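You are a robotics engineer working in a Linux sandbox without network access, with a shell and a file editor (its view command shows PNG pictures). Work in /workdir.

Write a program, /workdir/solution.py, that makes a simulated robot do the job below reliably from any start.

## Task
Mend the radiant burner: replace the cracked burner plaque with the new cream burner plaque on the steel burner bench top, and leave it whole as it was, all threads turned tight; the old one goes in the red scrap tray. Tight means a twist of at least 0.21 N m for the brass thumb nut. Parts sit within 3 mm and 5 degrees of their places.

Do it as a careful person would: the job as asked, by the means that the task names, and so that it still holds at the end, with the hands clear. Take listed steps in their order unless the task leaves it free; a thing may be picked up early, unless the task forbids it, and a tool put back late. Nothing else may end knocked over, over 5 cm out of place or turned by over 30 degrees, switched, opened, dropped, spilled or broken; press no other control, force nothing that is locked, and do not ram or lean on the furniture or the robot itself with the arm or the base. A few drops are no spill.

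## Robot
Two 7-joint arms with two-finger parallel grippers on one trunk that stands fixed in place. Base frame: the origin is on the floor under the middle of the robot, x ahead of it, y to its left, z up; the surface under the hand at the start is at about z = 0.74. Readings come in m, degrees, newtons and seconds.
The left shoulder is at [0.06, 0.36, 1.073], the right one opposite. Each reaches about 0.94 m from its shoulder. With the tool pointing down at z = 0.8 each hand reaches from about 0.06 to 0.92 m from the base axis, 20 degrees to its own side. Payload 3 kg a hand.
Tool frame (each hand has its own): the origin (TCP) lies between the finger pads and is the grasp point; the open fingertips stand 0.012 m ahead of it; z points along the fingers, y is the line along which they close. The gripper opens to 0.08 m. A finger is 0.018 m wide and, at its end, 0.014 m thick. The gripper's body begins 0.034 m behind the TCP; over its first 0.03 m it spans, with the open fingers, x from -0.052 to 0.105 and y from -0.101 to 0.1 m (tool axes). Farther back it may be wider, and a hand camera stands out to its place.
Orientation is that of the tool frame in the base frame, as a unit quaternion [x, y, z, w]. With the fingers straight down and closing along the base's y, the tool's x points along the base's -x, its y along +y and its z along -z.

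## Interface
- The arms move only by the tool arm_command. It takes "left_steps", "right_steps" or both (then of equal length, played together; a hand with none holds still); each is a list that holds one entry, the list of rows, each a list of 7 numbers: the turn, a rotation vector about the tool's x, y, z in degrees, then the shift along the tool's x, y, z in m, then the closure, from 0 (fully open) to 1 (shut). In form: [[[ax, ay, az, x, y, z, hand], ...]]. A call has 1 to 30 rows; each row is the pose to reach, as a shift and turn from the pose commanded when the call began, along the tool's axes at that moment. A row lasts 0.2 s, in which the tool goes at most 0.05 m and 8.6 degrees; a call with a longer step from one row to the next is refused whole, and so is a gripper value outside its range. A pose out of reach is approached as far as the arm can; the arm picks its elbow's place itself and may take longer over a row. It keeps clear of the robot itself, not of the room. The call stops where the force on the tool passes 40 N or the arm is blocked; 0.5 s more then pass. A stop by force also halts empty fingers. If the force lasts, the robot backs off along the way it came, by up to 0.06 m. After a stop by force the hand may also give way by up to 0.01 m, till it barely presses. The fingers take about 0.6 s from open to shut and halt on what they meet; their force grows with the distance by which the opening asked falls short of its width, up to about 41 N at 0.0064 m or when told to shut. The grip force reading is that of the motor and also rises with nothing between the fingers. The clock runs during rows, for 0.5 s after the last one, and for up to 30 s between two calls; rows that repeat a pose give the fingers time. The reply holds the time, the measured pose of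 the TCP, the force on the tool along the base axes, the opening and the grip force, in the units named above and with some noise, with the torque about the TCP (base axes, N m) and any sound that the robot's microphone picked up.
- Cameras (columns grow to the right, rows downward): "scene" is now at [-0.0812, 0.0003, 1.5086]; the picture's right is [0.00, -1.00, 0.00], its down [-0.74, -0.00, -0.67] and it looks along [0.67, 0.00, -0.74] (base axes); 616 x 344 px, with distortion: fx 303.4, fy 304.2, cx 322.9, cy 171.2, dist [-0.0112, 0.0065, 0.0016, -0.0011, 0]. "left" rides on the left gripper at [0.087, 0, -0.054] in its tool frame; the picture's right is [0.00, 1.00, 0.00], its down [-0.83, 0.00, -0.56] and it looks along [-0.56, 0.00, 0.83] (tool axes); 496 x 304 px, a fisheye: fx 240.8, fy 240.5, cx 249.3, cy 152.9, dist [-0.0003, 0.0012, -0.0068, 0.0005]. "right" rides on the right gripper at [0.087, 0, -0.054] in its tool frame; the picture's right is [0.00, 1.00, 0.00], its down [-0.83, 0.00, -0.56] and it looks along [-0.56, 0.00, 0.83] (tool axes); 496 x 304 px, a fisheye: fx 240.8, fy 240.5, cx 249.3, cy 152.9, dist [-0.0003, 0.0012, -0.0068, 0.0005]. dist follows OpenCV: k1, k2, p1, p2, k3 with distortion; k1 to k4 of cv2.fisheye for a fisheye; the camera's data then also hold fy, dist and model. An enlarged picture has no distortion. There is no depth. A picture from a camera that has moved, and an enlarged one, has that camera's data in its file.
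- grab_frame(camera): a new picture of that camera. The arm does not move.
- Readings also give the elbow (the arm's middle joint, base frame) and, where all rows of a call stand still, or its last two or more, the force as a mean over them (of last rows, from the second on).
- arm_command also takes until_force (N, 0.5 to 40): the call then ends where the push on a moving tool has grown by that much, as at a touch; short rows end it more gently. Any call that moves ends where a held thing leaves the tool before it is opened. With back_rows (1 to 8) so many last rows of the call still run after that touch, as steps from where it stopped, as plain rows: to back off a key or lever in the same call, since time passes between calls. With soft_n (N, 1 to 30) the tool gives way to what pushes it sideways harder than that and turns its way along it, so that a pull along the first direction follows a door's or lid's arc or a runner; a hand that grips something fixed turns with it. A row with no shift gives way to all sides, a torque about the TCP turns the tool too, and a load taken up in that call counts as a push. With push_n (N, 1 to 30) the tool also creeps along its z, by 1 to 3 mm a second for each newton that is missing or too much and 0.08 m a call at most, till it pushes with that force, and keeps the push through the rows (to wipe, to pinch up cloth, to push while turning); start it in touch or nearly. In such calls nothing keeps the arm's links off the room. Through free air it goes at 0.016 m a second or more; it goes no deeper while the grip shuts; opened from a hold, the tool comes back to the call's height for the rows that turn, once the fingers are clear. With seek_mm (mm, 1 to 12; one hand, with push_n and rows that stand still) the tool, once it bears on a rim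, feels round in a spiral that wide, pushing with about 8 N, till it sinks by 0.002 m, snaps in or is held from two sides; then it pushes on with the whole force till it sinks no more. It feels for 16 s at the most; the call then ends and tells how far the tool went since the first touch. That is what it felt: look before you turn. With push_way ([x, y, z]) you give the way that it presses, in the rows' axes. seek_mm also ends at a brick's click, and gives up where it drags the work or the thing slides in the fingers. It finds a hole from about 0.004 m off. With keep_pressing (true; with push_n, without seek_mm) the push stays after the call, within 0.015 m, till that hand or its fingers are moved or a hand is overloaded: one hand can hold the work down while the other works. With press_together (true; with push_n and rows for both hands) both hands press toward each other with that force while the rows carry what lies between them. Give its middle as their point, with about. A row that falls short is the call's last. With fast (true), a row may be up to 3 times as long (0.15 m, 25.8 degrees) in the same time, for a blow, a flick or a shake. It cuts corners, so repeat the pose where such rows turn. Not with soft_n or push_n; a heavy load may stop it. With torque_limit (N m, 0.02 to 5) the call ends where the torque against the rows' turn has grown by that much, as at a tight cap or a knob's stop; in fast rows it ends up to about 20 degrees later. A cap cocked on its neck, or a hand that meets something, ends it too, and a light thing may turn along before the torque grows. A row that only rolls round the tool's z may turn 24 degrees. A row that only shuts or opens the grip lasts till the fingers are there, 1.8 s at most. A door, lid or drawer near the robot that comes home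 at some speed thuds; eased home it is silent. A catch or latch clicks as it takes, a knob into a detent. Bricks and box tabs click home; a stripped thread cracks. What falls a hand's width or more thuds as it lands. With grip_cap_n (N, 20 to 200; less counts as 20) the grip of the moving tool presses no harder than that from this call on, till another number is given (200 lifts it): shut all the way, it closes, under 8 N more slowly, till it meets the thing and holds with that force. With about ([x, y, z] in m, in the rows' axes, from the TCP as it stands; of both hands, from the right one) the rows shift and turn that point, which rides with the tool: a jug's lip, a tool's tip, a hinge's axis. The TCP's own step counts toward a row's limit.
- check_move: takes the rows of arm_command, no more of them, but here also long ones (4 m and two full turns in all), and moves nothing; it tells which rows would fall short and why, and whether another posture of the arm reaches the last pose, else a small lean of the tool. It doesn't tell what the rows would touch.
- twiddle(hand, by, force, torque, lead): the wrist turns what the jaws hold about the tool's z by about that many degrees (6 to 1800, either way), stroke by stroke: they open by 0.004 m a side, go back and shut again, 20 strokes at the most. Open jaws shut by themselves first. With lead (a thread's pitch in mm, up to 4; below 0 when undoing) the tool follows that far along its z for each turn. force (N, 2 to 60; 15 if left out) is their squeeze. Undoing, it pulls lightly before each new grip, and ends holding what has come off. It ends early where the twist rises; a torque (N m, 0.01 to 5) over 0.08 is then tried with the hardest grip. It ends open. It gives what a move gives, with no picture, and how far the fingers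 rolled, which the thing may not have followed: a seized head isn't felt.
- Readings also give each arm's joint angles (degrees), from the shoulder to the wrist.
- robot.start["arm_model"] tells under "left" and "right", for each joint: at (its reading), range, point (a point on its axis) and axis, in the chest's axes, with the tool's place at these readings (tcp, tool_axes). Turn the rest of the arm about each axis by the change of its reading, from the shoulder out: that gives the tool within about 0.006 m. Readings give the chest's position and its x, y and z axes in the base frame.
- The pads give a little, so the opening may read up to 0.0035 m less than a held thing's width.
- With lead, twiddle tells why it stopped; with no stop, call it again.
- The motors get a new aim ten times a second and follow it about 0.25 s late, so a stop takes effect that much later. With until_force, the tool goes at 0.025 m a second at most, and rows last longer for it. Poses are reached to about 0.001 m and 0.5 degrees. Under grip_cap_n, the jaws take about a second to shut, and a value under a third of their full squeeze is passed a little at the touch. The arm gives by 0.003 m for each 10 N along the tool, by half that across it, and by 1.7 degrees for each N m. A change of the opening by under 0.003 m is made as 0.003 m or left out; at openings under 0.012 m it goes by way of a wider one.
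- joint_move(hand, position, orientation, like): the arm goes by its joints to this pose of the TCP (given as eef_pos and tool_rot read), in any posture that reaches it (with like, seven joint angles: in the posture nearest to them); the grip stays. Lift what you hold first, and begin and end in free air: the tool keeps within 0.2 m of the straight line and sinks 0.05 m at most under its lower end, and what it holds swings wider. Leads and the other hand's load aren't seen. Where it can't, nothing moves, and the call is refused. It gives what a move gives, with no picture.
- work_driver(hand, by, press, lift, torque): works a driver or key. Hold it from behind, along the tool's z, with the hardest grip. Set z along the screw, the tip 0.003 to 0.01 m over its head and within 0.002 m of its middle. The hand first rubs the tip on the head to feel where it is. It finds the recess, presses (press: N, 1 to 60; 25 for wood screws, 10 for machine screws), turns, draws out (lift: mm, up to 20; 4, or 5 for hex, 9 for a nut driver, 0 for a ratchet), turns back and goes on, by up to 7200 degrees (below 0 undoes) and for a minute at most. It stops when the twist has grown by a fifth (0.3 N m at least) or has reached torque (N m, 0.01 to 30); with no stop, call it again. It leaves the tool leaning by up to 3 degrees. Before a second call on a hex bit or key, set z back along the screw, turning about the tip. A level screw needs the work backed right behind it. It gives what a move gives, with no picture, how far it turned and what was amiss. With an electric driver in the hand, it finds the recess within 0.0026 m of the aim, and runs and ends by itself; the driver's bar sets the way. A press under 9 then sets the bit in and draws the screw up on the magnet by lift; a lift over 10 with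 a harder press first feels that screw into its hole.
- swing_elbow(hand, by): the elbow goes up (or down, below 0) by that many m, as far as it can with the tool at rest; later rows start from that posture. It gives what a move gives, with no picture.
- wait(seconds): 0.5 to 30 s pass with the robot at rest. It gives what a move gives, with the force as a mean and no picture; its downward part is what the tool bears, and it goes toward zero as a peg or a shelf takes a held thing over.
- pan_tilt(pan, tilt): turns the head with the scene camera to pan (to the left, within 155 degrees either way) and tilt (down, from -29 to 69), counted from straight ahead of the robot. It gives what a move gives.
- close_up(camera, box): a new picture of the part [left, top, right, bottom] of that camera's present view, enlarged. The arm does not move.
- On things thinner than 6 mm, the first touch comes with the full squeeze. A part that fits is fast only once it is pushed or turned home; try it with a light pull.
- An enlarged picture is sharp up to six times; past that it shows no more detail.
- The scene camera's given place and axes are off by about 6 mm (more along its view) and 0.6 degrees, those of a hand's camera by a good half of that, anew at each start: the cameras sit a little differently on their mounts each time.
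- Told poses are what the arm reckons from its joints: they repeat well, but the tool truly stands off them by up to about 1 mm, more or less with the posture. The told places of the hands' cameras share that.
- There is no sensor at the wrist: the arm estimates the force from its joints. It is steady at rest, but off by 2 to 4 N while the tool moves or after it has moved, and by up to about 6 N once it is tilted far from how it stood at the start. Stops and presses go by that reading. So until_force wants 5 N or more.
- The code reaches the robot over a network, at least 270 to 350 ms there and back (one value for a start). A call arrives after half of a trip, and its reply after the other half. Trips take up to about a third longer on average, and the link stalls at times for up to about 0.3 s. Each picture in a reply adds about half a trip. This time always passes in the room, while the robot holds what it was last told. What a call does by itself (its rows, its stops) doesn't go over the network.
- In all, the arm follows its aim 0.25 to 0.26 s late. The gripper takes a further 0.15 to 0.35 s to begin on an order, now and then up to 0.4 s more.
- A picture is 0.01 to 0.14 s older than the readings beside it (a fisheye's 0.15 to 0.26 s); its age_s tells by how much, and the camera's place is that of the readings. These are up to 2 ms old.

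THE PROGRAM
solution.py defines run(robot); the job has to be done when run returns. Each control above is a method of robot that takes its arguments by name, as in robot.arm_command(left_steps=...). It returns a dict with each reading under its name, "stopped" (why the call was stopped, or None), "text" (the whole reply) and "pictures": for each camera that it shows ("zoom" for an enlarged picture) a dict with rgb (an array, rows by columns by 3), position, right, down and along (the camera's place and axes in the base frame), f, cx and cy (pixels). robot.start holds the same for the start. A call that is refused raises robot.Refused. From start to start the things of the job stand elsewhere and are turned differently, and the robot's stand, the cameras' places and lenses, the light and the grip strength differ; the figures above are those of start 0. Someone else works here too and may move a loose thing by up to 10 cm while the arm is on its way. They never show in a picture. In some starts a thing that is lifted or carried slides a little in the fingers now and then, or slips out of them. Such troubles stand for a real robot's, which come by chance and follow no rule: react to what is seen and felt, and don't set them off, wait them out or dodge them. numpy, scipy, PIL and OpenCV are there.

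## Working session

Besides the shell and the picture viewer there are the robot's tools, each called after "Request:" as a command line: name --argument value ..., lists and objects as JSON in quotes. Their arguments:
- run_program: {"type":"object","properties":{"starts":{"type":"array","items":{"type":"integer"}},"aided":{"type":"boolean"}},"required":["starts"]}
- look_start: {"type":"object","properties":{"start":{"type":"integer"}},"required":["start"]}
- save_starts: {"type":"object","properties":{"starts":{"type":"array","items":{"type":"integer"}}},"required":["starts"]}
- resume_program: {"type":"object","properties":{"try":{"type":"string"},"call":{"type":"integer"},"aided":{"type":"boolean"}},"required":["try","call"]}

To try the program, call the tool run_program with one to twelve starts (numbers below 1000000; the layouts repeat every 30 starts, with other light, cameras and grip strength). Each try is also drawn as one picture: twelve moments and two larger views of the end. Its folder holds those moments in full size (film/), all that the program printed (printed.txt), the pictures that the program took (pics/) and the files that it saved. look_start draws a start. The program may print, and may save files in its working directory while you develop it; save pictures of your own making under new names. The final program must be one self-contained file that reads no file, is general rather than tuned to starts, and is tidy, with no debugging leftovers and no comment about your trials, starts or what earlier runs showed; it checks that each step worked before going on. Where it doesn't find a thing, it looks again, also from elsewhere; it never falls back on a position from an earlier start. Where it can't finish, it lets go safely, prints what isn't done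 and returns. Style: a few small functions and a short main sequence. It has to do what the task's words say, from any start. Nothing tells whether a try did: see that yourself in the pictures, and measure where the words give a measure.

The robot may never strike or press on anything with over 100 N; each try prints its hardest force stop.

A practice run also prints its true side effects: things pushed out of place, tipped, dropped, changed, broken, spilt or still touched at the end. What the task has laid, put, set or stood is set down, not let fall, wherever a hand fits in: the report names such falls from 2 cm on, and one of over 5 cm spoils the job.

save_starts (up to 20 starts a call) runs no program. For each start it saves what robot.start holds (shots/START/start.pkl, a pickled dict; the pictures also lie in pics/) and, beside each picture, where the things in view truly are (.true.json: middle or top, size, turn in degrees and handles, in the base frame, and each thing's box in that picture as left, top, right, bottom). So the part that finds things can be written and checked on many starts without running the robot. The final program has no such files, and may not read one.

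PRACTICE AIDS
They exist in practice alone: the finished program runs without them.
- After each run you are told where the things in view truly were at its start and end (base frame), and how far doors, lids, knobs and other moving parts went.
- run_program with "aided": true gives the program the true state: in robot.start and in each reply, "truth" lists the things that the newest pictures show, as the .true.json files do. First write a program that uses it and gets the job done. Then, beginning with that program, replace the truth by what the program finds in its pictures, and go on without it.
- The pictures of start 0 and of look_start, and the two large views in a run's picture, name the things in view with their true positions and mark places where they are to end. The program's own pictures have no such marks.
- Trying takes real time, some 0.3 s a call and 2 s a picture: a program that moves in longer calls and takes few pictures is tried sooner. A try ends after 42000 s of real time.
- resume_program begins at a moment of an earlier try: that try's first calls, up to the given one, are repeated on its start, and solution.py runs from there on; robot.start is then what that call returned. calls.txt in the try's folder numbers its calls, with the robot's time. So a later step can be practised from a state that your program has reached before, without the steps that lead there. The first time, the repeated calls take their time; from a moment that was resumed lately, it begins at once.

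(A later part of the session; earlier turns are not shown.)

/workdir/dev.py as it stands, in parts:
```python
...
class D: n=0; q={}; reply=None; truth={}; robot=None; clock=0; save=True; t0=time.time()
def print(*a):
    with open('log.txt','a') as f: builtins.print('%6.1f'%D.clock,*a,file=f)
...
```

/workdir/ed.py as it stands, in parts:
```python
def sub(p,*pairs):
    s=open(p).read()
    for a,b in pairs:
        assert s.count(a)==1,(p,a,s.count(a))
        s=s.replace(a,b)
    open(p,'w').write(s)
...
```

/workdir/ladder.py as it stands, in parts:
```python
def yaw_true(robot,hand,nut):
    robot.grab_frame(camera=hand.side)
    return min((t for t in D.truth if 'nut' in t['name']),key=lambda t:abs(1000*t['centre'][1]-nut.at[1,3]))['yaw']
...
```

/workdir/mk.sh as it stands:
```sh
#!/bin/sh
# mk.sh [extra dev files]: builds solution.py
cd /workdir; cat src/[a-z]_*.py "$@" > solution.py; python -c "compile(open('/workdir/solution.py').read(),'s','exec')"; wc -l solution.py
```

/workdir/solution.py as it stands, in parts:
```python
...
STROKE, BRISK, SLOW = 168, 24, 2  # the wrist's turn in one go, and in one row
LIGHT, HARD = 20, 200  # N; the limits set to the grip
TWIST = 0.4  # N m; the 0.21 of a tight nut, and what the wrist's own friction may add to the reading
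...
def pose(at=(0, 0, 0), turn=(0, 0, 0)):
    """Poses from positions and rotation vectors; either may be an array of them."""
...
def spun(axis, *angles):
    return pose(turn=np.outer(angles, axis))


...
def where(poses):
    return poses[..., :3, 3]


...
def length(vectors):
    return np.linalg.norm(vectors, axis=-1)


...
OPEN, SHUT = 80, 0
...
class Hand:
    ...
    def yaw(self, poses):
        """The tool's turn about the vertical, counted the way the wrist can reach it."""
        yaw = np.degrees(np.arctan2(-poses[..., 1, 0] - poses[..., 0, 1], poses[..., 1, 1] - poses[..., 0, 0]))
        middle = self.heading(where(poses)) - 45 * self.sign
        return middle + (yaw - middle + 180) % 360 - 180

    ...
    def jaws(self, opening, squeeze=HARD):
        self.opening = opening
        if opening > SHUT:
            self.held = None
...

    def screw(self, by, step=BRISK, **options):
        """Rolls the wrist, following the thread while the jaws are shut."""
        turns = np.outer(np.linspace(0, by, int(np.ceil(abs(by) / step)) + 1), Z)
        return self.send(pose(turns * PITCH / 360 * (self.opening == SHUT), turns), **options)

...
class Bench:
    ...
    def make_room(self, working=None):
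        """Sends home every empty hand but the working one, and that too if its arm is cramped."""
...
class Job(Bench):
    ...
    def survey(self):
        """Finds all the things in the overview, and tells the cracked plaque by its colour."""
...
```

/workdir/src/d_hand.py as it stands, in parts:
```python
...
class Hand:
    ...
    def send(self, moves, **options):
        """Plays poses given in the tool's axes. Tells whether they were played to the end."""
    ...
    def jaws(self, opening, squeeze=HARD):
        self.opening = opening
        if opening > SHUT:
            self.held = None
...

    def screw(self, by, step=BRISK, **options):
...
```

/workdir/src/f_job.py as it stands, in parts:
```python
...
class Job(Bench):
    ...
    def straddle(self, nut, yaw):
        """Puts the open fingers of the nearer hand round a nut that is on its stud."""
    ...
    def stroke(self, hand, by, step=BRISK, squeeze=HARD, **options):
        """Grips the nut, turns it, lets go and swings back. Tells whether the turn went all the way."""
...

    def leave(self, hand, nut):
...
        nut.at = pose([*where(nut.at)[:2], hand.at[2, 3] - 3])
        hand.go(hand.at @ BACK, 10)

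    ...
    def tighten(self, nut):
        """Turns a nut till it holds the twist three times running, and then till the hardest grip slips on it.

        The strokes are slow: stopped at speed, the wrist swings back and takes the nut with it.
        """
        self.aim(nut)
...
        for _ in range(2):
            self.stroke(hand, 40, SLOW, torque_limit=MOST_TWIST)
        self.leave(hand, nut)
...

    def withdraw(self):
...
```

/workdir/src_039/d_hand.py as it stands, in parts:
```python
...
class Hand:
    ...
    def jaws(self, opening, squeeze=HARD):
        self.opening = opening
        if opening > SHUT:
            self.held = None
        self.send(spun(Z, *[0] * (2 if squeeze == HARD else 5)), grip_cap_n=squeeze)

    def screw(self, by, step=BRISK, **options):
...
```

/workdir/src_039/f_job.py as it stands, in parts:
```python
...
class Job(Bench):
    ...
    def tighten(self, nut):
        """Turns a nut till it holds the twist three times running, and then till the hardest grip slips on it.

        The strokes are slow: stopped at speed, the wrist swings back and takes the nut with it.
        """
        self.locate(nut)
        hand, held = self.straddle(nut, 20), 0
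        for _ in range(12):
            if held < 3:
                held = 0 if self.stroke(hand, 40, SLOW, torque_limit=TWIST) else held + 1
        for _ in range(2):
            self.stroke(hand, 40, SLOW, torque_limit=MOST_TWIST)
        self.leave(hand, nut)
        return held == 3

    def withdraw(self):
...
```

```bash
cd /workdir && cp -r src src_040 && python - <<'E'
from ed import *
sub('src/d_hand.py',("        self.send(spun(Z, *[0] * (2 if squeeze == HARD else 5)), grip_cap_n=squeeze)\n",
"        rows = 2 if squeeze == HARD else 5  # A limited grip shuts more slowly.\n        self.send(pose(np.zeros((rows, 3))), grip_cap_n=squeeze)\n"))
sub('src/f_job.py',('''        hand, held = self.straddle(nut, 20), 0
        for _ in range(12):
            if held < 3:
                held = 0 if self.stroke(hand, 40, SLOW, torque_limit=TWIST) else held + 1
''','''        hand, held = self.straddle(nut, 20), []
        while len(held) < 12 and sum(held[-3:]) < 3:
            held.append(not self.stroke(hand, 40, SLOW, torque_limit=TWIST))
'''),("        return held == 3\n","        return all(held[-3:])\n"),
('''    def leave(self, hand, nut):
''','''    def leave(self, hand, nut):
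        """Notes how high the thread has taken the nut, and draws the open fingers off it."""
'''))
E
./mk.sh && awk 'length>120' solution.py | wc -l && python -m pyflakes solution.py 2>&1 | head; grep -n "open(\|pickle\|truth\|D\.\|TODO\|debug" solution.py; sed -n '/def run_down/,$p' solution.py
```

```text
1085 solution.py
0
python3.13: No module named pyflakes
    def run_down(self, nut, along):
        """Screws a nut on nearly to the frame. Tightened alone, it would tip the frame up at the other end."""
        if not self.fit(nut, along, NUT_LOOSE, NUT_LOOSE - NUT_TIGHT):
            return False
        gap = min(nut.at[2, 3] - BENCH, NUT_LOOSE) - NUT_TIGHT
        if gap < 2:
            return True
        hand = self.straddle(nut, STROKE / 2)
        for _ in range(int((gap - 0.3) / PITCH * 360 / STROKE)):
            self.stroke(hand, STROKE, torque_limit=TWIST)
        self.leave(hand, nut)
        return False

    def aim(self, nut):
        """Measures a nut that is well on its stud, and aims a little towards its first place lest the burner creep."""
        self.locate(nut)
        first = self.burner.at @ pose(STUDS[self.nuts.index(nut)] * X)
        nut.at = pose(np.clip(where(first) - where(nut.at), -2.5, 2.5) * [1, 1, 0]) @ nut.at

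    def snug(self, nut):
        """Turns a nut with a light grip, which slips once it bears, and checks that it is down on the frame."""
        self.aim(nut)
        hand = self.straddle(nut, STROKE / 2)
        for _ in range(max(2, int((nut.at[2, 3] - BENCH - NUT_TIGHT + 2) / PITCH * 360 / STROKE))):
            self.stroke(hand, STROKE, squeeze=LIGHT)
        self.leave(hand, nut)
        return self.inspect(nut, nut.at, 5) and nut.at[2, 3] < BENCH + NUT_TIGHT + 1.5

    def ease(self, nut):
        """Turns a nut back by a stroke, so that the frame lies flat while the other nut comes down on it."""
        hand = self.straddle(nut, -STROKE / 2)
        self.stroke(hand, -STROKE)
        self.leave(hand, nut)
        return True

    def tighten(self, nut):
        """Turns a nut till it holds the twist three times running, and then till the hardest grip slips on it.

        The strokes are slow: stopped at speed, the wrist swings back and takes the nut with it.
        """
        self.aim(nut)
        hand, held = self.straddle(nut, 20), []
        while len(held) < 12 and sum(held[-3:]) < 3:
            held.append(not self.stroke(hand, 40, SLOW, torque_limit=TWIST))
        for _ in range(2):
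            self.stroke(hand, 40, SLOW, torque_limit=MOST_TWIST)
        self.leave(hand, nut)
        return all(held[-3:])

    def withdraw(self):
        self.make_room()
        return True

    def persist(self, step):
        """Repeats a step till it finds its work done."""
        self.mishaps = 0
        for _ in range(20):
            try:
                if step():
                    return
            except (Mishap, self.robot.Refused) as mishap:
                print(f'Trying again: {mishap}.')
                self.mishaps += 1
                with suppress(Mishap, self.robot.Refused):
                    self.let_go()
        raise Unfinished('it failed again and again')


def run(robot):
    job = Job(robot)
    steps = [
        ('find the things', job.survey),
        ('measure the burner', job.take_bearings),
        ('take the first nut off', lambda: job.unscrew(job.nuts[0]) and job.park(job.nuts[0], [250, -110, 0])),
        ('take the second nut off', lambda: job.unscrew(job.nuts[1]) and job.park(job.nuts[1], [-270, -110, 0])),
        ('lift the frame off', lambda: job.park(job.frame, [-job.pocket / 2, -150, 0])),
        ('put the cracked plaque in the tray', lambda: job.scrap(job.old)),
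        ('fit the new plaque', lambda: job.fit(job.new, job.pocket, PLAQUE_SEAT)),
        ('put the frame back', lambda: job.fit(job.frame, 0, FRAME_SEAT)),
        ('screw the first nut on', lambda: job.run_down(job.nuts[0], STUDS[0])),
        ('screw the second nut on', lambda: job.run_down(job.nuts[1], STUDS[1])),
        ('try the first nut on the frame', lambda: job.snug(job.nuts[0]) and job.ease(job.nuts[0])),
        ('seat the second nut', lambda: job.snug(job.nuts[1])),
        ('seat the first nut', lambda: job.snug(job.nuts[0])),
        ('tighten the second nut', lambda: job.tighten(job.nuts[1])),
        ('tighten the first nut', lambda: job.tighten(job.nuts[0])),
        ('go over the second nut again', lambda: job.tighten(job.nuts[1])),
        ('draw the hands clear', job.withdraw)]
    try:
        while steps:
            job.persist(steps[0][1])
            steps.pop(0)
        print('The burner is mended.')
    except Unfinished as why:
        print(f'Stopped because {why}. Not done: ' + '; '.join(name for name, _ in steps[:-1] or steps) + '.')
        with suppress(Unfinished):
            job.persist(job.withdraw)
```

Request:
run_program --starts '[217,218,219,220,221,222,223,224,225,226,227,228]'

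```text
start 217: the program ran to its end; ended at 2347 s after 1082 calls; force stops 0; side effects: none; picture: runs/041_start217/film.png
truly, at the start (base frame, m): cream burner plaque middle [0.725, 0.184, 0.789], turned -90.0 degrees; cream burner plaque middle [0.725, 0.09, 0.789], turned -90.0 degrees; cream burner plaque middle [0.443, -0.038, 0.749], turned 124.0 degrees; plaque clamp frame middle [0.725, 0.09, 0.813], turned -90.0 degrees; brass thumb nut middle [0.725, 0.252, 0.811], turned -90.0 degrees; brass thumb nut middle [0.725, -0.072, 0.811], turned -90.0 degrees; cracked burner plaque middle [0.725, -0.004, 0.789], turned -90.0 degrees; red scrap tray top [0.708, -0.194, 0.744], turned -166.0 degrees; red scrap tray middle [0.708, -0.194, 0.756], turned -166.0 degrees; radiant burner body middle [0.725, 0.126, 0.778], turned -90.0 degrees; leaflet middle [0.959, 0.164, 0.873], turned -74.0 degrees
truly, at the end (base frame, m): cream burner plaque middle [0.725, 0.183, 0.789], turned -90.0 degrees; cream burner plaque middle [0.725, 0.089, 0.789], turned -90.0 degrees; cream burner plaque middle [0.725, -0.005, 0.789], turned 90.0 degrees; plaque clamp frame middle [0.725, 0.088, 0.813], turned -90.0 degrees; brass thumb nut middle [0.725, 0.251, 0.811], turned 167.0 degrees; brass thumb nut middle [0.725, -0.073, 0.811], turned 178.0 degrees; cracked burner plaque middle [0.708, -0.194, 0.753], turned -86.0 degrees; red scrap tray top [0.708, -0.194, 0.744], turned -166.0 degrees
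Trying again: the thumb nut slipped out of the fingers.
The burner is mended.

start 218: the program ran to its end; ended at 2405 s after 1101 calls; force stops 0; side effects: none; picture: runs/041_start218/film.png
truly, at the start (base frame, m): cream burner plaque middle [0.675, 0.234, 0.789], turned -90.0 degrees; cream burner plaque middle [0.675, 0.14, 0.789], turned -90.0 degrees; cream burner plaque middle [0.545, 0.174, 0.749], turned -78.0 degrees; plaque clamp frame middle [0.675, 0.14, 0.813], turned -90.0 degrees; brass thumb nut middle [0.675, 0.302, 0.811], turned -90.0 degrees; brass thumb nut middle [0.675, -0.022, 0.811], turned -90.0 degrees; cracked burner plaque middle [0.675, 0.046, 0.789], turned -90.0 degrees; red scrap tray top [0.621, -0.169, 0.744], turned -104.0 degrees; red scrap tray middle [0.621, -0.169, 0.756], turned -104.0 degrees; radiant burner body middle [0.675, 0.176, 0.778], turned -90.0 degrees; leaflet middle [0.885, 0.144, 0.873], turned -97.0 degrees
truly, at the end (base frame, m): cream burner plaque middle [0.674, 0.234, 0.789], turned -90.0 degrees; cream burner plaque middle [0.674, 0.14, 0.789], turned -90.0 degrees; cream burner plaque middle [0.674, 0.046, 0.789], turned -90.0 degrees; plaque clamp frame middle [0.674, 0.14, 0.813], turned -90.0 degrees; brass thumb nut middle [0.674, 0.302, 0.811], turned -7.0 degrees; brass thumb nut middle [0.674, -0.022, 0.811], turned -172.0 degrees; cracked burner plaque middle [0.622, -0.169, 0.753], turned 176.0 degrees; red scrap tray top [0.621, -0.169, 0.744], turned -104.0 degrees
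Trying again: the thumb nut is no longer where it was.
The burner is mended.

start 219: the program ran to its end; ended at 2178 s after 1035 calls; force stops 0; side effects: none; picture: runs/041_start219/film.png
truly, at the start (base frame, m): cream burner plaque middle [0.725, 0.134, 0.789], turned -90.0 degrees; cream burner plaque middle [0.725, 0.04, 0.789], turned -90.0 degrees; cream burner plaque middle [0.604, 0.145, 0.749], turned -154.0 degrees; plaque clamp frame middle [0.725, 0.04, 0.813], turned -90.0 degrees; brass thumb nut middle [0.725, 0.202, 0.811], turned -90.0 degrees; brass thumb nut middle [0.725, -0.122, 0.811], turned -90.0 degrees; cracked burner plaque middle [0.725, -0.054, 0.789], turned -90.0 degrees; red scrap tray top [0.771, -0.29, 0.744], turned -113.0 degrees; red scrap tray middle [0.771, -0.29, 0.756], turned -113.0 degrees; radiant burner body middle [0.725, 0.076, 0.778], turned -90.0 degrees
truly, at the end (base frame, m): cream burner plaque middle [0.725, 0.133, 0.789], turned -90.0 degrees; cream burner plaque middle [0.725, 0.039, 0.789], turned -90.0 degrees; cream burner plaque middle [0.725, -0.054, 0.789], turned -90.0 degrees; plaque clamp frame middle [0.725, 0.039, 0.813], turned -90.0 degrees; brass thumb nut middle [0.726, 0.201, 0.811], turned -174.0 degrees; brass thumb nut middle [0.725, -0.123, 0.811], turned 40.0 degrees; cracked burner plaque middle [0.773, -0.289, 0.753], turned 167.0 degrees; red scrap tray top [0.771, -0.29, 0.744], turned -113.0 degrees
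The burner is mended.

start 220: the program ran to its end; ended at 2111 s after 1011 calls; force stops 0; side effects: none; picture: runs/041_start220/film.png
truly, at the start (base frame, m): cream burner plaque middle [0.675, 0.084, 0.789], turned -90.0 degrees; cream burner plaque middle [0.675, -0.01, 0.789], turned -90.0 degrees; cream burner plaque middle [0.437, -0.296, 0.749], turned -154.0 degrees; plaque clamp frame middle [0.675, -0.01, 0.813], turned -90.0 degrees; brass thumb nut middle [0.675, 0.152, 0.811], turned -90.0 degrees; brass thumb nut middle [0.675, -0.172, 0.811], turned -90.0 degrees; cracked burner plaque middle [0.675, -0.104, 0.789], turned -90.0 degrees; red scrap tray top [0.779, -0.332, 0.744], turned -81.0 degrees; radiant burner body middle [0.675, 0.026, 0.778], turned -90.0 degrees; red scrap tray middle [0.779, -0.332, 0.756], turned -81.0 degrees; leaflet middle [0.853, -0.01, 0.873], turned -84.0 degrees
truly, at the end (base frame, m): cream burner plaque middle [0.675, 0.084, 0.789], turned -90.0 degrees; cream burner plaque middle [0.675, -0.01, 0.789], turned -90.0 degrees; cream burner plaque middle [0.675, -0.104, 0.789], turned -90.0 degrees; plaque clamp frame middle [0.675, -0.01, 0.813], turned -90.0 degrees; brass thumb nut middle [0.675, 0.152, 0.811], turned -22.0 degrees; brass thumb nut middle [0.675, -0.172, 0.811], turned -147.0 degrees; cracked burner plaque middle [0.779, -0.333, 0.753], turned -161.0 degrees; red scrap tray top [0.779, -0.332, 0.744], turned -81.0 degrees
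The burner is mended.

start 221: the program ran to its end; ended at 2114 s after 1011 calls; force stops 0; side effects: none; picture: runs/041_start221/film.png
truly, at the start (base frame, m): cream burner plaque middle [0.675, 0.284, 0.789], turned -90.0 degrees; cream burner plaque middle [0.675, 0.19, 0.789], turned -90.0 degrees; cream burner plaque middle [0.526, 0.26, 0.749], turned -28.0 degrees; plaque clamp frame middle [0.675, 0.19, 0.813], turned -90.0 degrees; brass thumb nut middle [0.675, 0.352, 0.811], turned -90.0 degrees; brass thumb nut middle [0.675, 0.028, 0.811], turned -90.0 degrees; cracked burner plaque middle [0.675, 0.096, 0.789], turned -90.0 degrees; red scrap tray top [0.593, -0.134, 0.744], turned 18.0 degrees; red scrap tray middle [0.593, -0.134, 0.756], turned 18.0 degrees; radiant burner body middle [0.675, 0.226, 0.778], turned -90.0 degrees
truly, at the end (base frame, m): cream burner plaque middle [0.675, 0.284, 0.789], turned -90.0 degrees; cream burner plaque middle [0.675, 0.19, 0.789], turned -90.0 degrees; cream burner plaque middle [0.675, 0.095, 0.789], turned -90.0 degrees; plaque clamp frame middle [0.675, 0.19, 0.813], turned -90.0 degrees; brass thumb nut middle [0.675, 0.352, 0.811], turned 151.0 degrees; brass thumb nut middle [0.674, 0.028, 0.811], turned 33.0 degrees; cracked burner plaque middle [0.595, -0.134, 0.753], turned -82.0 degrees; red scrap tray top [0.593, -0.134, 0.744], turned 18.0 degrees
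The burner is mended.

start 222: the program ran to its end; ended at 2190 s after 1048 calls; force stops 0; side effects: none; picture: runs/041_start222/film.png
truly, at the start (base frame, m): cream burner plaque middle [0.625, 0.234, 0.789], turned -90.0 degrees; cream burner plaque middle [0.625, 0.14, 0.789], turned -90.0 degrees; cream burner plaque middle [0.463, 0.134, 0.749], turned -64.0 degrees; plaque clamp frame middle [0.625, 0.14, 0.813], turned -90.0 degrees; brass thumb nut middle [0.625, 0.302, 0.811], turned -90.0 degrees; brass thumb nut middle [0.625, -0.022, 0.811], turned -90.0 degrees; cracked burner plaque middle [0.625, 0.046, 0.789], turned -90.0 degrees; red scrap tray top [0.636, -0.166, 0.744], turned -121.0 degrees; red scrap tray middle [0.636, -0.166, 0.756], turned -121.0 degrees; radiant burner body middle [0.625, 0.176, 0.778], turned -90.0 degrees; leaflet middle [0.892, 0.016, 0.873], turned -96.0 degrees
truly, at the end (base frame, m): cream burner plaque middle [0.624, 0.234, 0.789], turned -90.0 degrees; cream burner plaque middle [0.623, 0.14, 0.789], turned -90.0 degrees; cream burner plaque middle [0.623, 0.045, 0.789], turned -91.0 degrees; plaque clamp frame middle [0.624, 0.139, 0.813], turned -90.0 degrees; brass thumb nut middle [0.624, 0.302, 0.811], turned 10.0 degrees; brass thumb nut middle [0.622, -0.022, 0.811], turned 27.0 degrees; cracked burner plaque middle [0.637, -0.166, 0.753], turned -41.0 degrees; red scrap tray top [0.636, -0.166, 0.744], turned -121.0 degrees
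The burner is mended.

start 223: the program ran to its end; ended at 2128 s after 1008 calls; force stops 0; side effects: none; picture: runs/041_start223/film.png
truly, at the start (base frame, m): cream burner plaque middle [0.725, 0.084, 0.789], turned -90.0 degrees; cream burner plaque middle [0.725, -0.01, 0.789], turned -90.0 degrees; cream burner plaque middle [0.58, -0.077, 0.749], turned 18.0 degrees; plaque clamp frame middle [0.725, -0.01, 0.813], turned -90.0 degrees; brass thumb nut middle [0.725, 0.152, 0.811], turned -90.0 degrees; brass thumb nut middle [0.725, -0.172, 0.811], turned -90.0 degrees; cracked burner plaque middle [0.725, -0.104, 0.789], turned -90.0 degrees; red scrap tray top [0.83, -0.356, 0.744], turned -113.0 degrees; radiant burner body middle [0.725, 0.026, 0.778], turned -90.0 degrees; red scrap tray middle [0.83, -0.356, 0.756], turned -113.0 degrees
truly, at the end (base frame, m): cream burner plaque middle [0.723, 0.084, 0.789], turned -90.0 degrees; cream burner plaque middle [0.723, -0.01, 0.789], turned -90.0 degrees; cream burner plaque middle [0.724, -0.103, 0.789], turned 90.0 degrees; plaque clamp frame middle [0.723, -0.011, 0.813], turned -90.0 degrees; brass thumb nut middle [0.723, 0.152, 0.811], turned 164.0 degrees; brass thumb nut middle [0.723, -0.172, 0.811], turned -154.0 degrees; cracked burner plaque middle [0.83, -0.355, 0.753], turned 167.0 degrees; red scrap tray top [0.83, -0.356, 0.744], turned -113.0 degrees
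The burner is mended.

start 224: the program ran to its end; ended at 2276 s after 1059 calls; force stops 0; side effects: none; picture: runs/041_start224/film.png
truly, at the start (base frame, m): cream burner plaque middle [0.725, 0.234, 0.789], turned -90.0 degrees; cream burner plaque middle [0.725, 0.14, 0.789], turned -90.0 degrees; cream burner plaque middle [0.568, -0.132, 0.749], turned 101.0 degrees; plaque clamp frame middle [0.725, 0.14, 0.813], turned -90.0 degrees; brass thumb nut middle [0.725, 0.302, 0.811], turned -90.0 degrees; brass thumb nut middle [0.725, -0.022, 0.811], turned -90.0 degrees; cracked burner plaque middle [0.725, 0.046, 0.789], turned -90.0 degrees; red scrap tray top [0.568, 0.121, 0.744], turned 97.0 degrees; red scrap tray middle [0.568, 0.121, 0.756], turned 97.0 degrees; radiant burner body middle [0.725, 0.176, 0.778], turned -90.0 degrees
truly, at the end (base frame, m): cream burner plaque middle [0.723, 0.234, 0.789], turned -90.0 degrees; cream burner plaque middle [0.724, 0.14, 0.789], turned -90.0 degrees; cream burner plaque middle [0.724, 0.045, 0.789], turned 90.0 degrees; plaque clamp frame middle [0.724, 0.14, 0.813], turned -90.0 degrees; brass thumb nut middle [0.723, 0.302, 0.811], turned 169.0 degrees; brass thumb nut middle [0.724, -0.022, 0.811], turned -149.0 degrees; cracked burner plaque middle [0.569, 0.12, 0.753], turned -4.0 degrees; red scrap tray top [0.568, 0.121, 0.744], turned 97.0 degrees
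The burner is mended.

start 225: the program ran to its end; ended at 2198 s after 1059 calls; force stops 0; side effects: none; picture: runs/041_start225/film.png
truly, at the start (base frame, m): cream burner plaque middle [0.725, 0.134, 0.789], turned -90.0 degrees; cream burner plaque middle [0.725, 0.04, 0.789], turned -90.0 degrees; cream burner plaque middle [0.546, -0.274, 0.749], turned 1.0 degrees; plaque clamp frame middle [0.725, 0.04, 0.813], turned -90.0 degrees; brass thumb nut middle [0.725, 0.202, 0.811], turned -90.0 degrees; brass thumb nut middle [0.725, -0.122, 0.811], turned -90.0 degrees; cracked burner plaque middle [0.725, -0.054, 0.789], turned -90.0 degrees; red scrap tray top [0.808, -0.297, 0.744], turned -70.0 degrees; radiant burner body middle [0.725, 0.076, 0.778], turned -90.0 degrees; red scrap tray middle [0.808, -0.297, 0.756], turned -70.0 degrees; leaflet middle [0.915, 0.137, 0.873], turned -95.0 degrees
truly, at the end (base frame, m): cream burner plaque middle [0.724, 0.133, 0.789], turned -90.0 degrees; cream burner plaque middle [0.724, 0.039, 0.789], turned -91.0 degrees; cream burner plaque middle [0.723, -0.055, 0.789], turned 89.0 degrees; plaque clamp frame middle [0.724, 0.039, 0.813], turned -90.0 degrees; brass thumb nut middle [0.725, 0.201, 0.811], turned 174.0 degrees; brass thumb nut middle [0.723, -0.123, 0.811], turned 2.0 degrees; cracked burner plaque middle [0.81, -0.296, 0.753], turned -150.0 degrees; red scrap tray top [0.808, -0.297, 0.744], turned -70.0 degrees
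The burner is mended.

start 226: the program ran to its end; ended at 2205 s after 1011 calls; force stops 0; side effects: none; picture: runs/041_start226/film.png
truly, at the start (base frame, m): cream burner plaque middle [0.775, 0.184, 0.789], turned -90.0 degrees; cream burner plaque middle [0.775, 0.09, 0.789], turned -90.0 degrees; cream burner plaque middle [0.752, -0.178, 0.749], turned -37.0 degrees; plaque clamp frame middle [0.775, 0.09, 0.813], turned -90.0 degrees; brass thumb nut middle [0.775, 0.252, 0.811], turned -90.0 degrees; brass thumb nut middle [0.775, -0.072, 0.811], turned -90.0 degrees; cracked burner plaque middle [0.775, -0.004, 0.789], turned -90.0 degrees; red scrap tray top [0.545, 0.003, 0.744], turned 93.0 degrees; red scrap tray middle [0.545, 0.003, 0.756], turned 93.0 degrees; radiant burner body middle [0.775, 0.126, 0.778], turned -90.0 degrees
truly, at the end (base frame, m): cream burner plaque middle [0.775, 0.184, 0.789], turned -90.0 degrees; cream burner plaque middle [0.774, 0.09, 0.789], turned -90.0 degrees; cream burner plaque middle [0.775, -0.004, 0.789], turned 90.0 degrees; plaque clamp frame middle [0.775, 0.09, 0.813], turned -90.0 degrees; brass thumb nut middle [0.775, 0.252, 0.811], turned 43.0 degrees; brass thumb nut middle [0.774, -0.072, 0.811], turned -161.0 degrees; cracked burner plaque middle [0.547, 0.002, 0.753], turned -167.0 degrees; red scrap tray top [0.545, 0.003, 0.744], turned 93.0 degrees
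The burner is mended.

start 227: the program ran to its end; ended at 2213 s after 1031 calls; force stops 0; side effects: none; picture: runs/041_start227/film.png
truly, at the start (base frame, m): cream burner plaque middle [0.775, 0.234, 0.789], turned -90.0 degrees; cream burner plaque middle [0.775, 0.14, 0.789], turned -90.0 degrees; cream burner plaque middle [0.656, -0.048, 0.749], turned -122.0 degrees; plaque clamp frame middle [0.775, 0.14, 0.813], turned -90.0 degrees; brass thumb nut middle [0.775, 0.302, 0.811], turned -90.0 degrees; brass thumb nut middle [0.775, -0.022, 0.811], turned -90.0 degrees; cracked burner plaque middle [0.775, 0.046, 0.789], turned -90.0 degrees; red scrap tray top [0.826, -0.178, 0.744], turned -99.0 degrees; red scrap tray middle [0.826, -0.178, 0.756], turned -99.0 degrees
truly, at the end (base frame, m): cream burner plaque middle [0.774, 0.234, 0.789], turned -90.0 degrees; cream burner plaque middle [0.774, 0.14, 0.789], turned -90.0 degrees; cream burner plaque middle [0.774, 0.046, 0.789], turned -90.0 degrees; plaque clamp frame middle [0.774, 0.14, 0.813], turned -90.0 degrees; brass thumb nut middle [0.775, 0.302, 0.811], turned 156.0 degrees; brass thumb nut middle [0.774, -0.022, 0.811], turned 5.0 degrees; cracked burner plaque middle [0.827, -0.179, 0.753], turned -179.0 degrees; red scrap tray top [0.826, -0.178, 0.744], turned -99.0 degrees
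The burner is mended.

start 228: the program ran to its end; ended at 2261 s after 1061 calls; force stops 0; side effects: none; picture: runs/041_start228/film.png
truly, at the start (base frame, m): cream burner plaque middle [0.725, 0.184, 0.789], turned -90.0 degrees; cream burner plaque middle [0.725, 0.09, 0.789], turned -90.0 degrees; cream burner plaque middle [0.603, 0.091, 0.749], turned 54.0 degrees; plaque clamp frame middle [0.725, 0.09, 0.813], turned -90.0 degrees; brass thumb nut middle [0.725, 0.252, 0.811], turned -90.0 degrees; brass thumb nut middle [0.725, -0.072, 0.811], turned -90.0 degrees; cracked burner plaque middle [0.725, -0.004, 0.789], turned -90.0 degrees; red scrap tray top [0.518, -0.217, 0.744], turned 76.0 degrees; red scrap tray middle [0.518, -0.217, 0.756], turned 76.0 degrees
truly, at the end (base frame, m): cream burner plaque middle [0.725, 0.184, 0.789], turned -90.0 degrees; cream burner plaque middle [0.724, 0.09, 0.789], turned -90.0 degrees; cream burner plaque middle [0.724, -0.003, 0.789], turned 90.0 degrees; plaque clamp frame middle [0.725, 0.09, 0.813], turned -90.0 degrees; brass thumb nut middle [0.725, 0.252, 0.811], turned 6.0 degrees; brass thumb nut middle [0.724, -0.072, 0.811], turned -163.0 degrees; cracked burner plaque middle [0.518, -0.217, 0.753], turned 176.0 degrees; red scrap tray top [0.518, -0.217, 0.744], turned 76.0 degrees; red scrap tray middle [0.518, -0.217, 0.756], turned 76.0 degrees
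The burner is mended.
```

View /workdir/runs/041_start217/film.png

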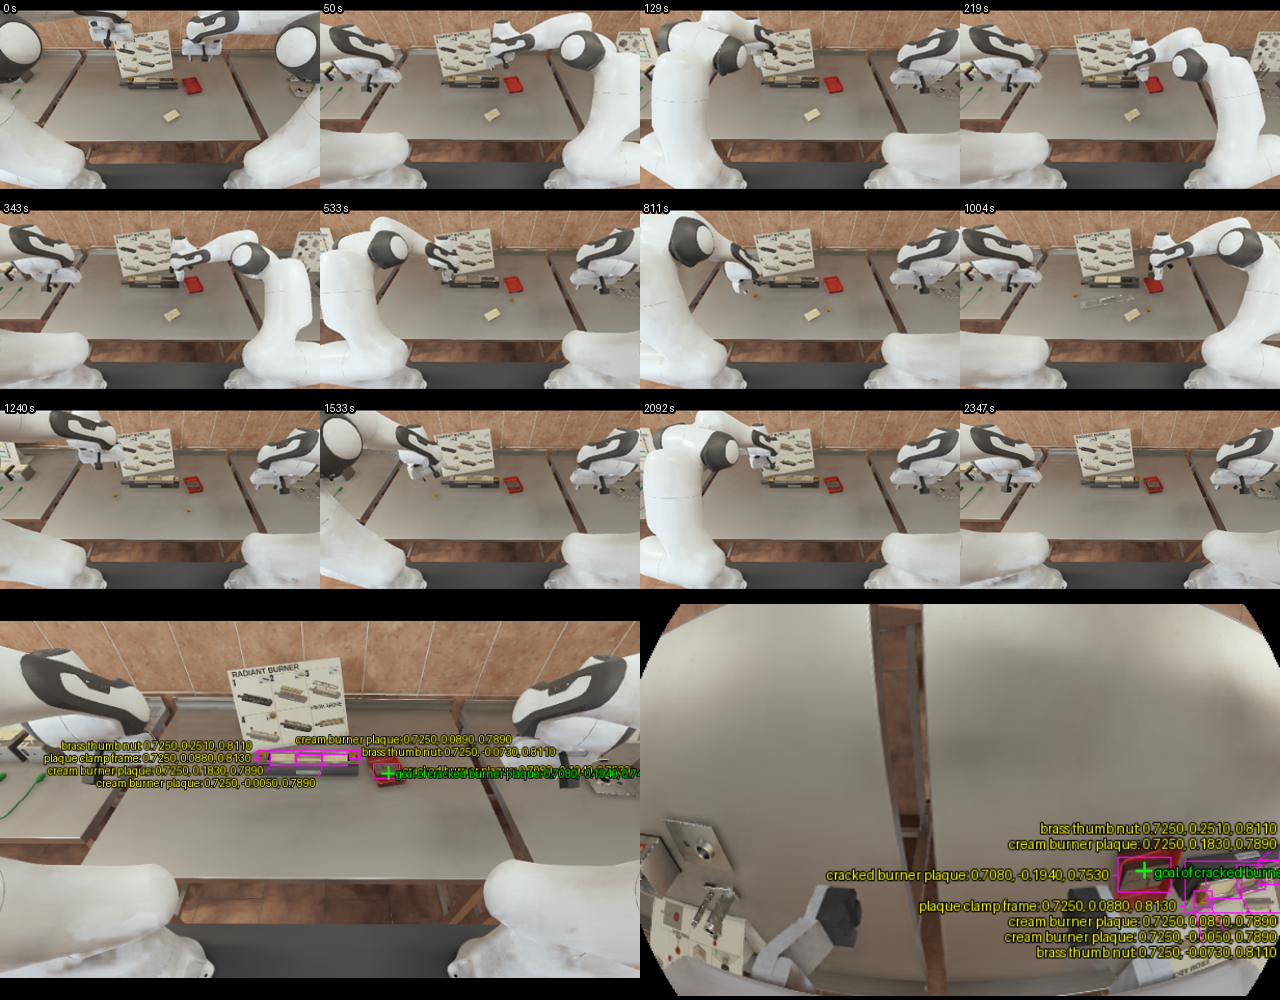

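```bash
cd /workdir && cp solution.py final_041.py && for d in runs/041_*; do echo $d $(tail -1 $d/calls.txt | cut -c1-110); done
cat > exp7.py <<'E'
def probe(robot,hand,nut,limit,shut):
    y0=hand.yaw(hand.at); hand.screw(-6,1.5)
    a=yaw_true(robot,hand,nut)
    if shut: hand.jaws(SHUT)
    free=hand.screw(-12,0.75,torque_limit=limit)
    if shut: hand.jaws(38)
    b=yaw_true(robot,hand,nut); hand.screw(hand.yaw(hand.at)-y0)
    return '%s%.2f:%s(%+.0f)'%('' if shut else 'air',limit,'FREE' if free else 'stop',(b-a+180)%360-180),free
def _run(robot):
    pics={}
    for c in ('left','right','scene'): pics.update(robot.grab_frame(camera=c)['pictures'])
    truth=[1000*np.array(t['centre']) for t in D.truth if 'nut' in t['name']]
    robot.start=dict(robot.wait(seconds=0.5)); robot.start['pictures']=pics
    job=Job(robot)
    with suppress(Mishap): job.survey()
    job.things=[t for t in job.things if t.name!='new plaque']
    for nut in job.nuts: nut.at=pose(min(truth,key=lambda p:length(p-where(nut.at)))+3*Z)
    out=[]
    for k in (1,0):
        nut=job.nuts[k]; hand=job.straddle(nut,-10)
        row=[probe(robot,hand,nut,l,s)[0] for l,s in ((0.1,False),(0.21,True))]
        job.leave(hand,nut); out.append('nut%d '%(k+1)+' '.join(row))
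    for k in (0,1):
        nut=job.nuts[k]; hand=job.straddle(nut,-10); row=[]
        for l in (0.26,0.31,0.36):
            r,free=probe(robot,hand,nut,l,True); row.append(r)
            if free: break
        job.leave(hand,nut); out.append('nut%d '%(k+1)+' '.join(row))
    job.make_room(); print('LADDER',' | '.join(out)); builtins.print(' | '.join(out))
E
./mk.sh dev.py ladder.py exp7.py
```

```text
runs/041_start217 1082 2346.6 s joint_move
runs/041_start218 1101 2404.9 s joint_move
runs/041_start219 1035 2177.8 s joint_move
runs/041_start220 1011 2110.4 s joint_move
runs/041_start221 1011 2114.0 s joint_move
runs/041_start222 1048 2189.8 s joint_move
runs/041_start223 1008 2128.1 s joint_move
runs/041_start224 1059 2276.1 s joint_move
runs/041_start225 1059 2197.6 s joint_move
runs/041_start226 1011 2204.7 s arm_command
runs/041_start227 1031 2212.8 s joint_move
runs/041_start228 1061 2260.7 s joint_move
1221 solution.py
```

Request:
resume_program --try "041_start228" --call 1061 --aided true

```text
start 228: the program ran to its end; ended at 2439 s after 101 calls; force stops 0; side effects: none; picture: runs/042_start228/film.png
truly, at the start (base frame, m): cream burner plaque middle [0.725, 0.184, 0.789], turned -90.0 degrees; cream burner plaque middle [0.725, 0.09, 0.789], turned -90.0 degrees; cream burner plaque middle [0.603, 0.091, 0.749], turned 54.0 degrees; plaque clamp frame middle [0.725, 0.09, 0.813], turned -90.0 degrees; brass thumb nut middle [0.725, 0.252, 0.811], turned -90.0 degrees; brass thumb nut middle [0.725, -0.072, 0.811], turned -90.0 degrees; cracked burner plaque middle [0.725, -0.004, 0.789], turned -90.0 degrees; red scrap tray top [0.518, -0.217, 0.744], turned 76.0 degrees; red scrap tray middle [0.518, -0.217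, 0.756], turned 76.0 degrees
truly, at the end (base frame, m): cream burner plaque middle [0.725, 0.184, 0.789], turned -90.0 degrees; cream burner plaque middle [0.724, 0.09, 0.789], turned -90.0 degrees; cream burner plaque middle [0.725, -0.003, 0.789], turned 90.0 degrees; plaque clamp frame middle [0.725, 0.09, 0.813], turned -90.0 degrees; brass thumb nut middle [0.725, 0.252, 0.811], turned 7.0 degrees; brass thumb nut middle [0.724, -0.072, 0.811], turned -162.0 degrees; cracked burner plaque middle [0.518, -0.217, 0.753], turned 176.0 degrees; red scrap tray top [0.518, -0.217, 0.744], turned 76.0 degrees; red scrap tray middle [0.518, -0.217, 0.756], turned 76.0 degrees
nut2 air0.10:stop(+0) 0.21:stop(+0) | nut1 air0.10:FREE(+0) 0.21:stop(+0) | nut1 0.26:FREE(+1) | nut2 0.26:stop(+0) 0.31:stop(+0) 0.36:stop(+1)
```

```bash
cd /workdir && grep -h "LADDER\|Error\|Traceback" runs/042*/log.txt
```

```text
2438.8 LADDER nut2 air0.10:stop(+0) 0.21:stop(+0) | nut1 air0.10:FREE(+0) 0.21:stop(+0) | nut1 0.26:FREE(+1) | nut2 0.26:stop(+0) 0.31:stop(+0) 0.36:stop(+1)
```

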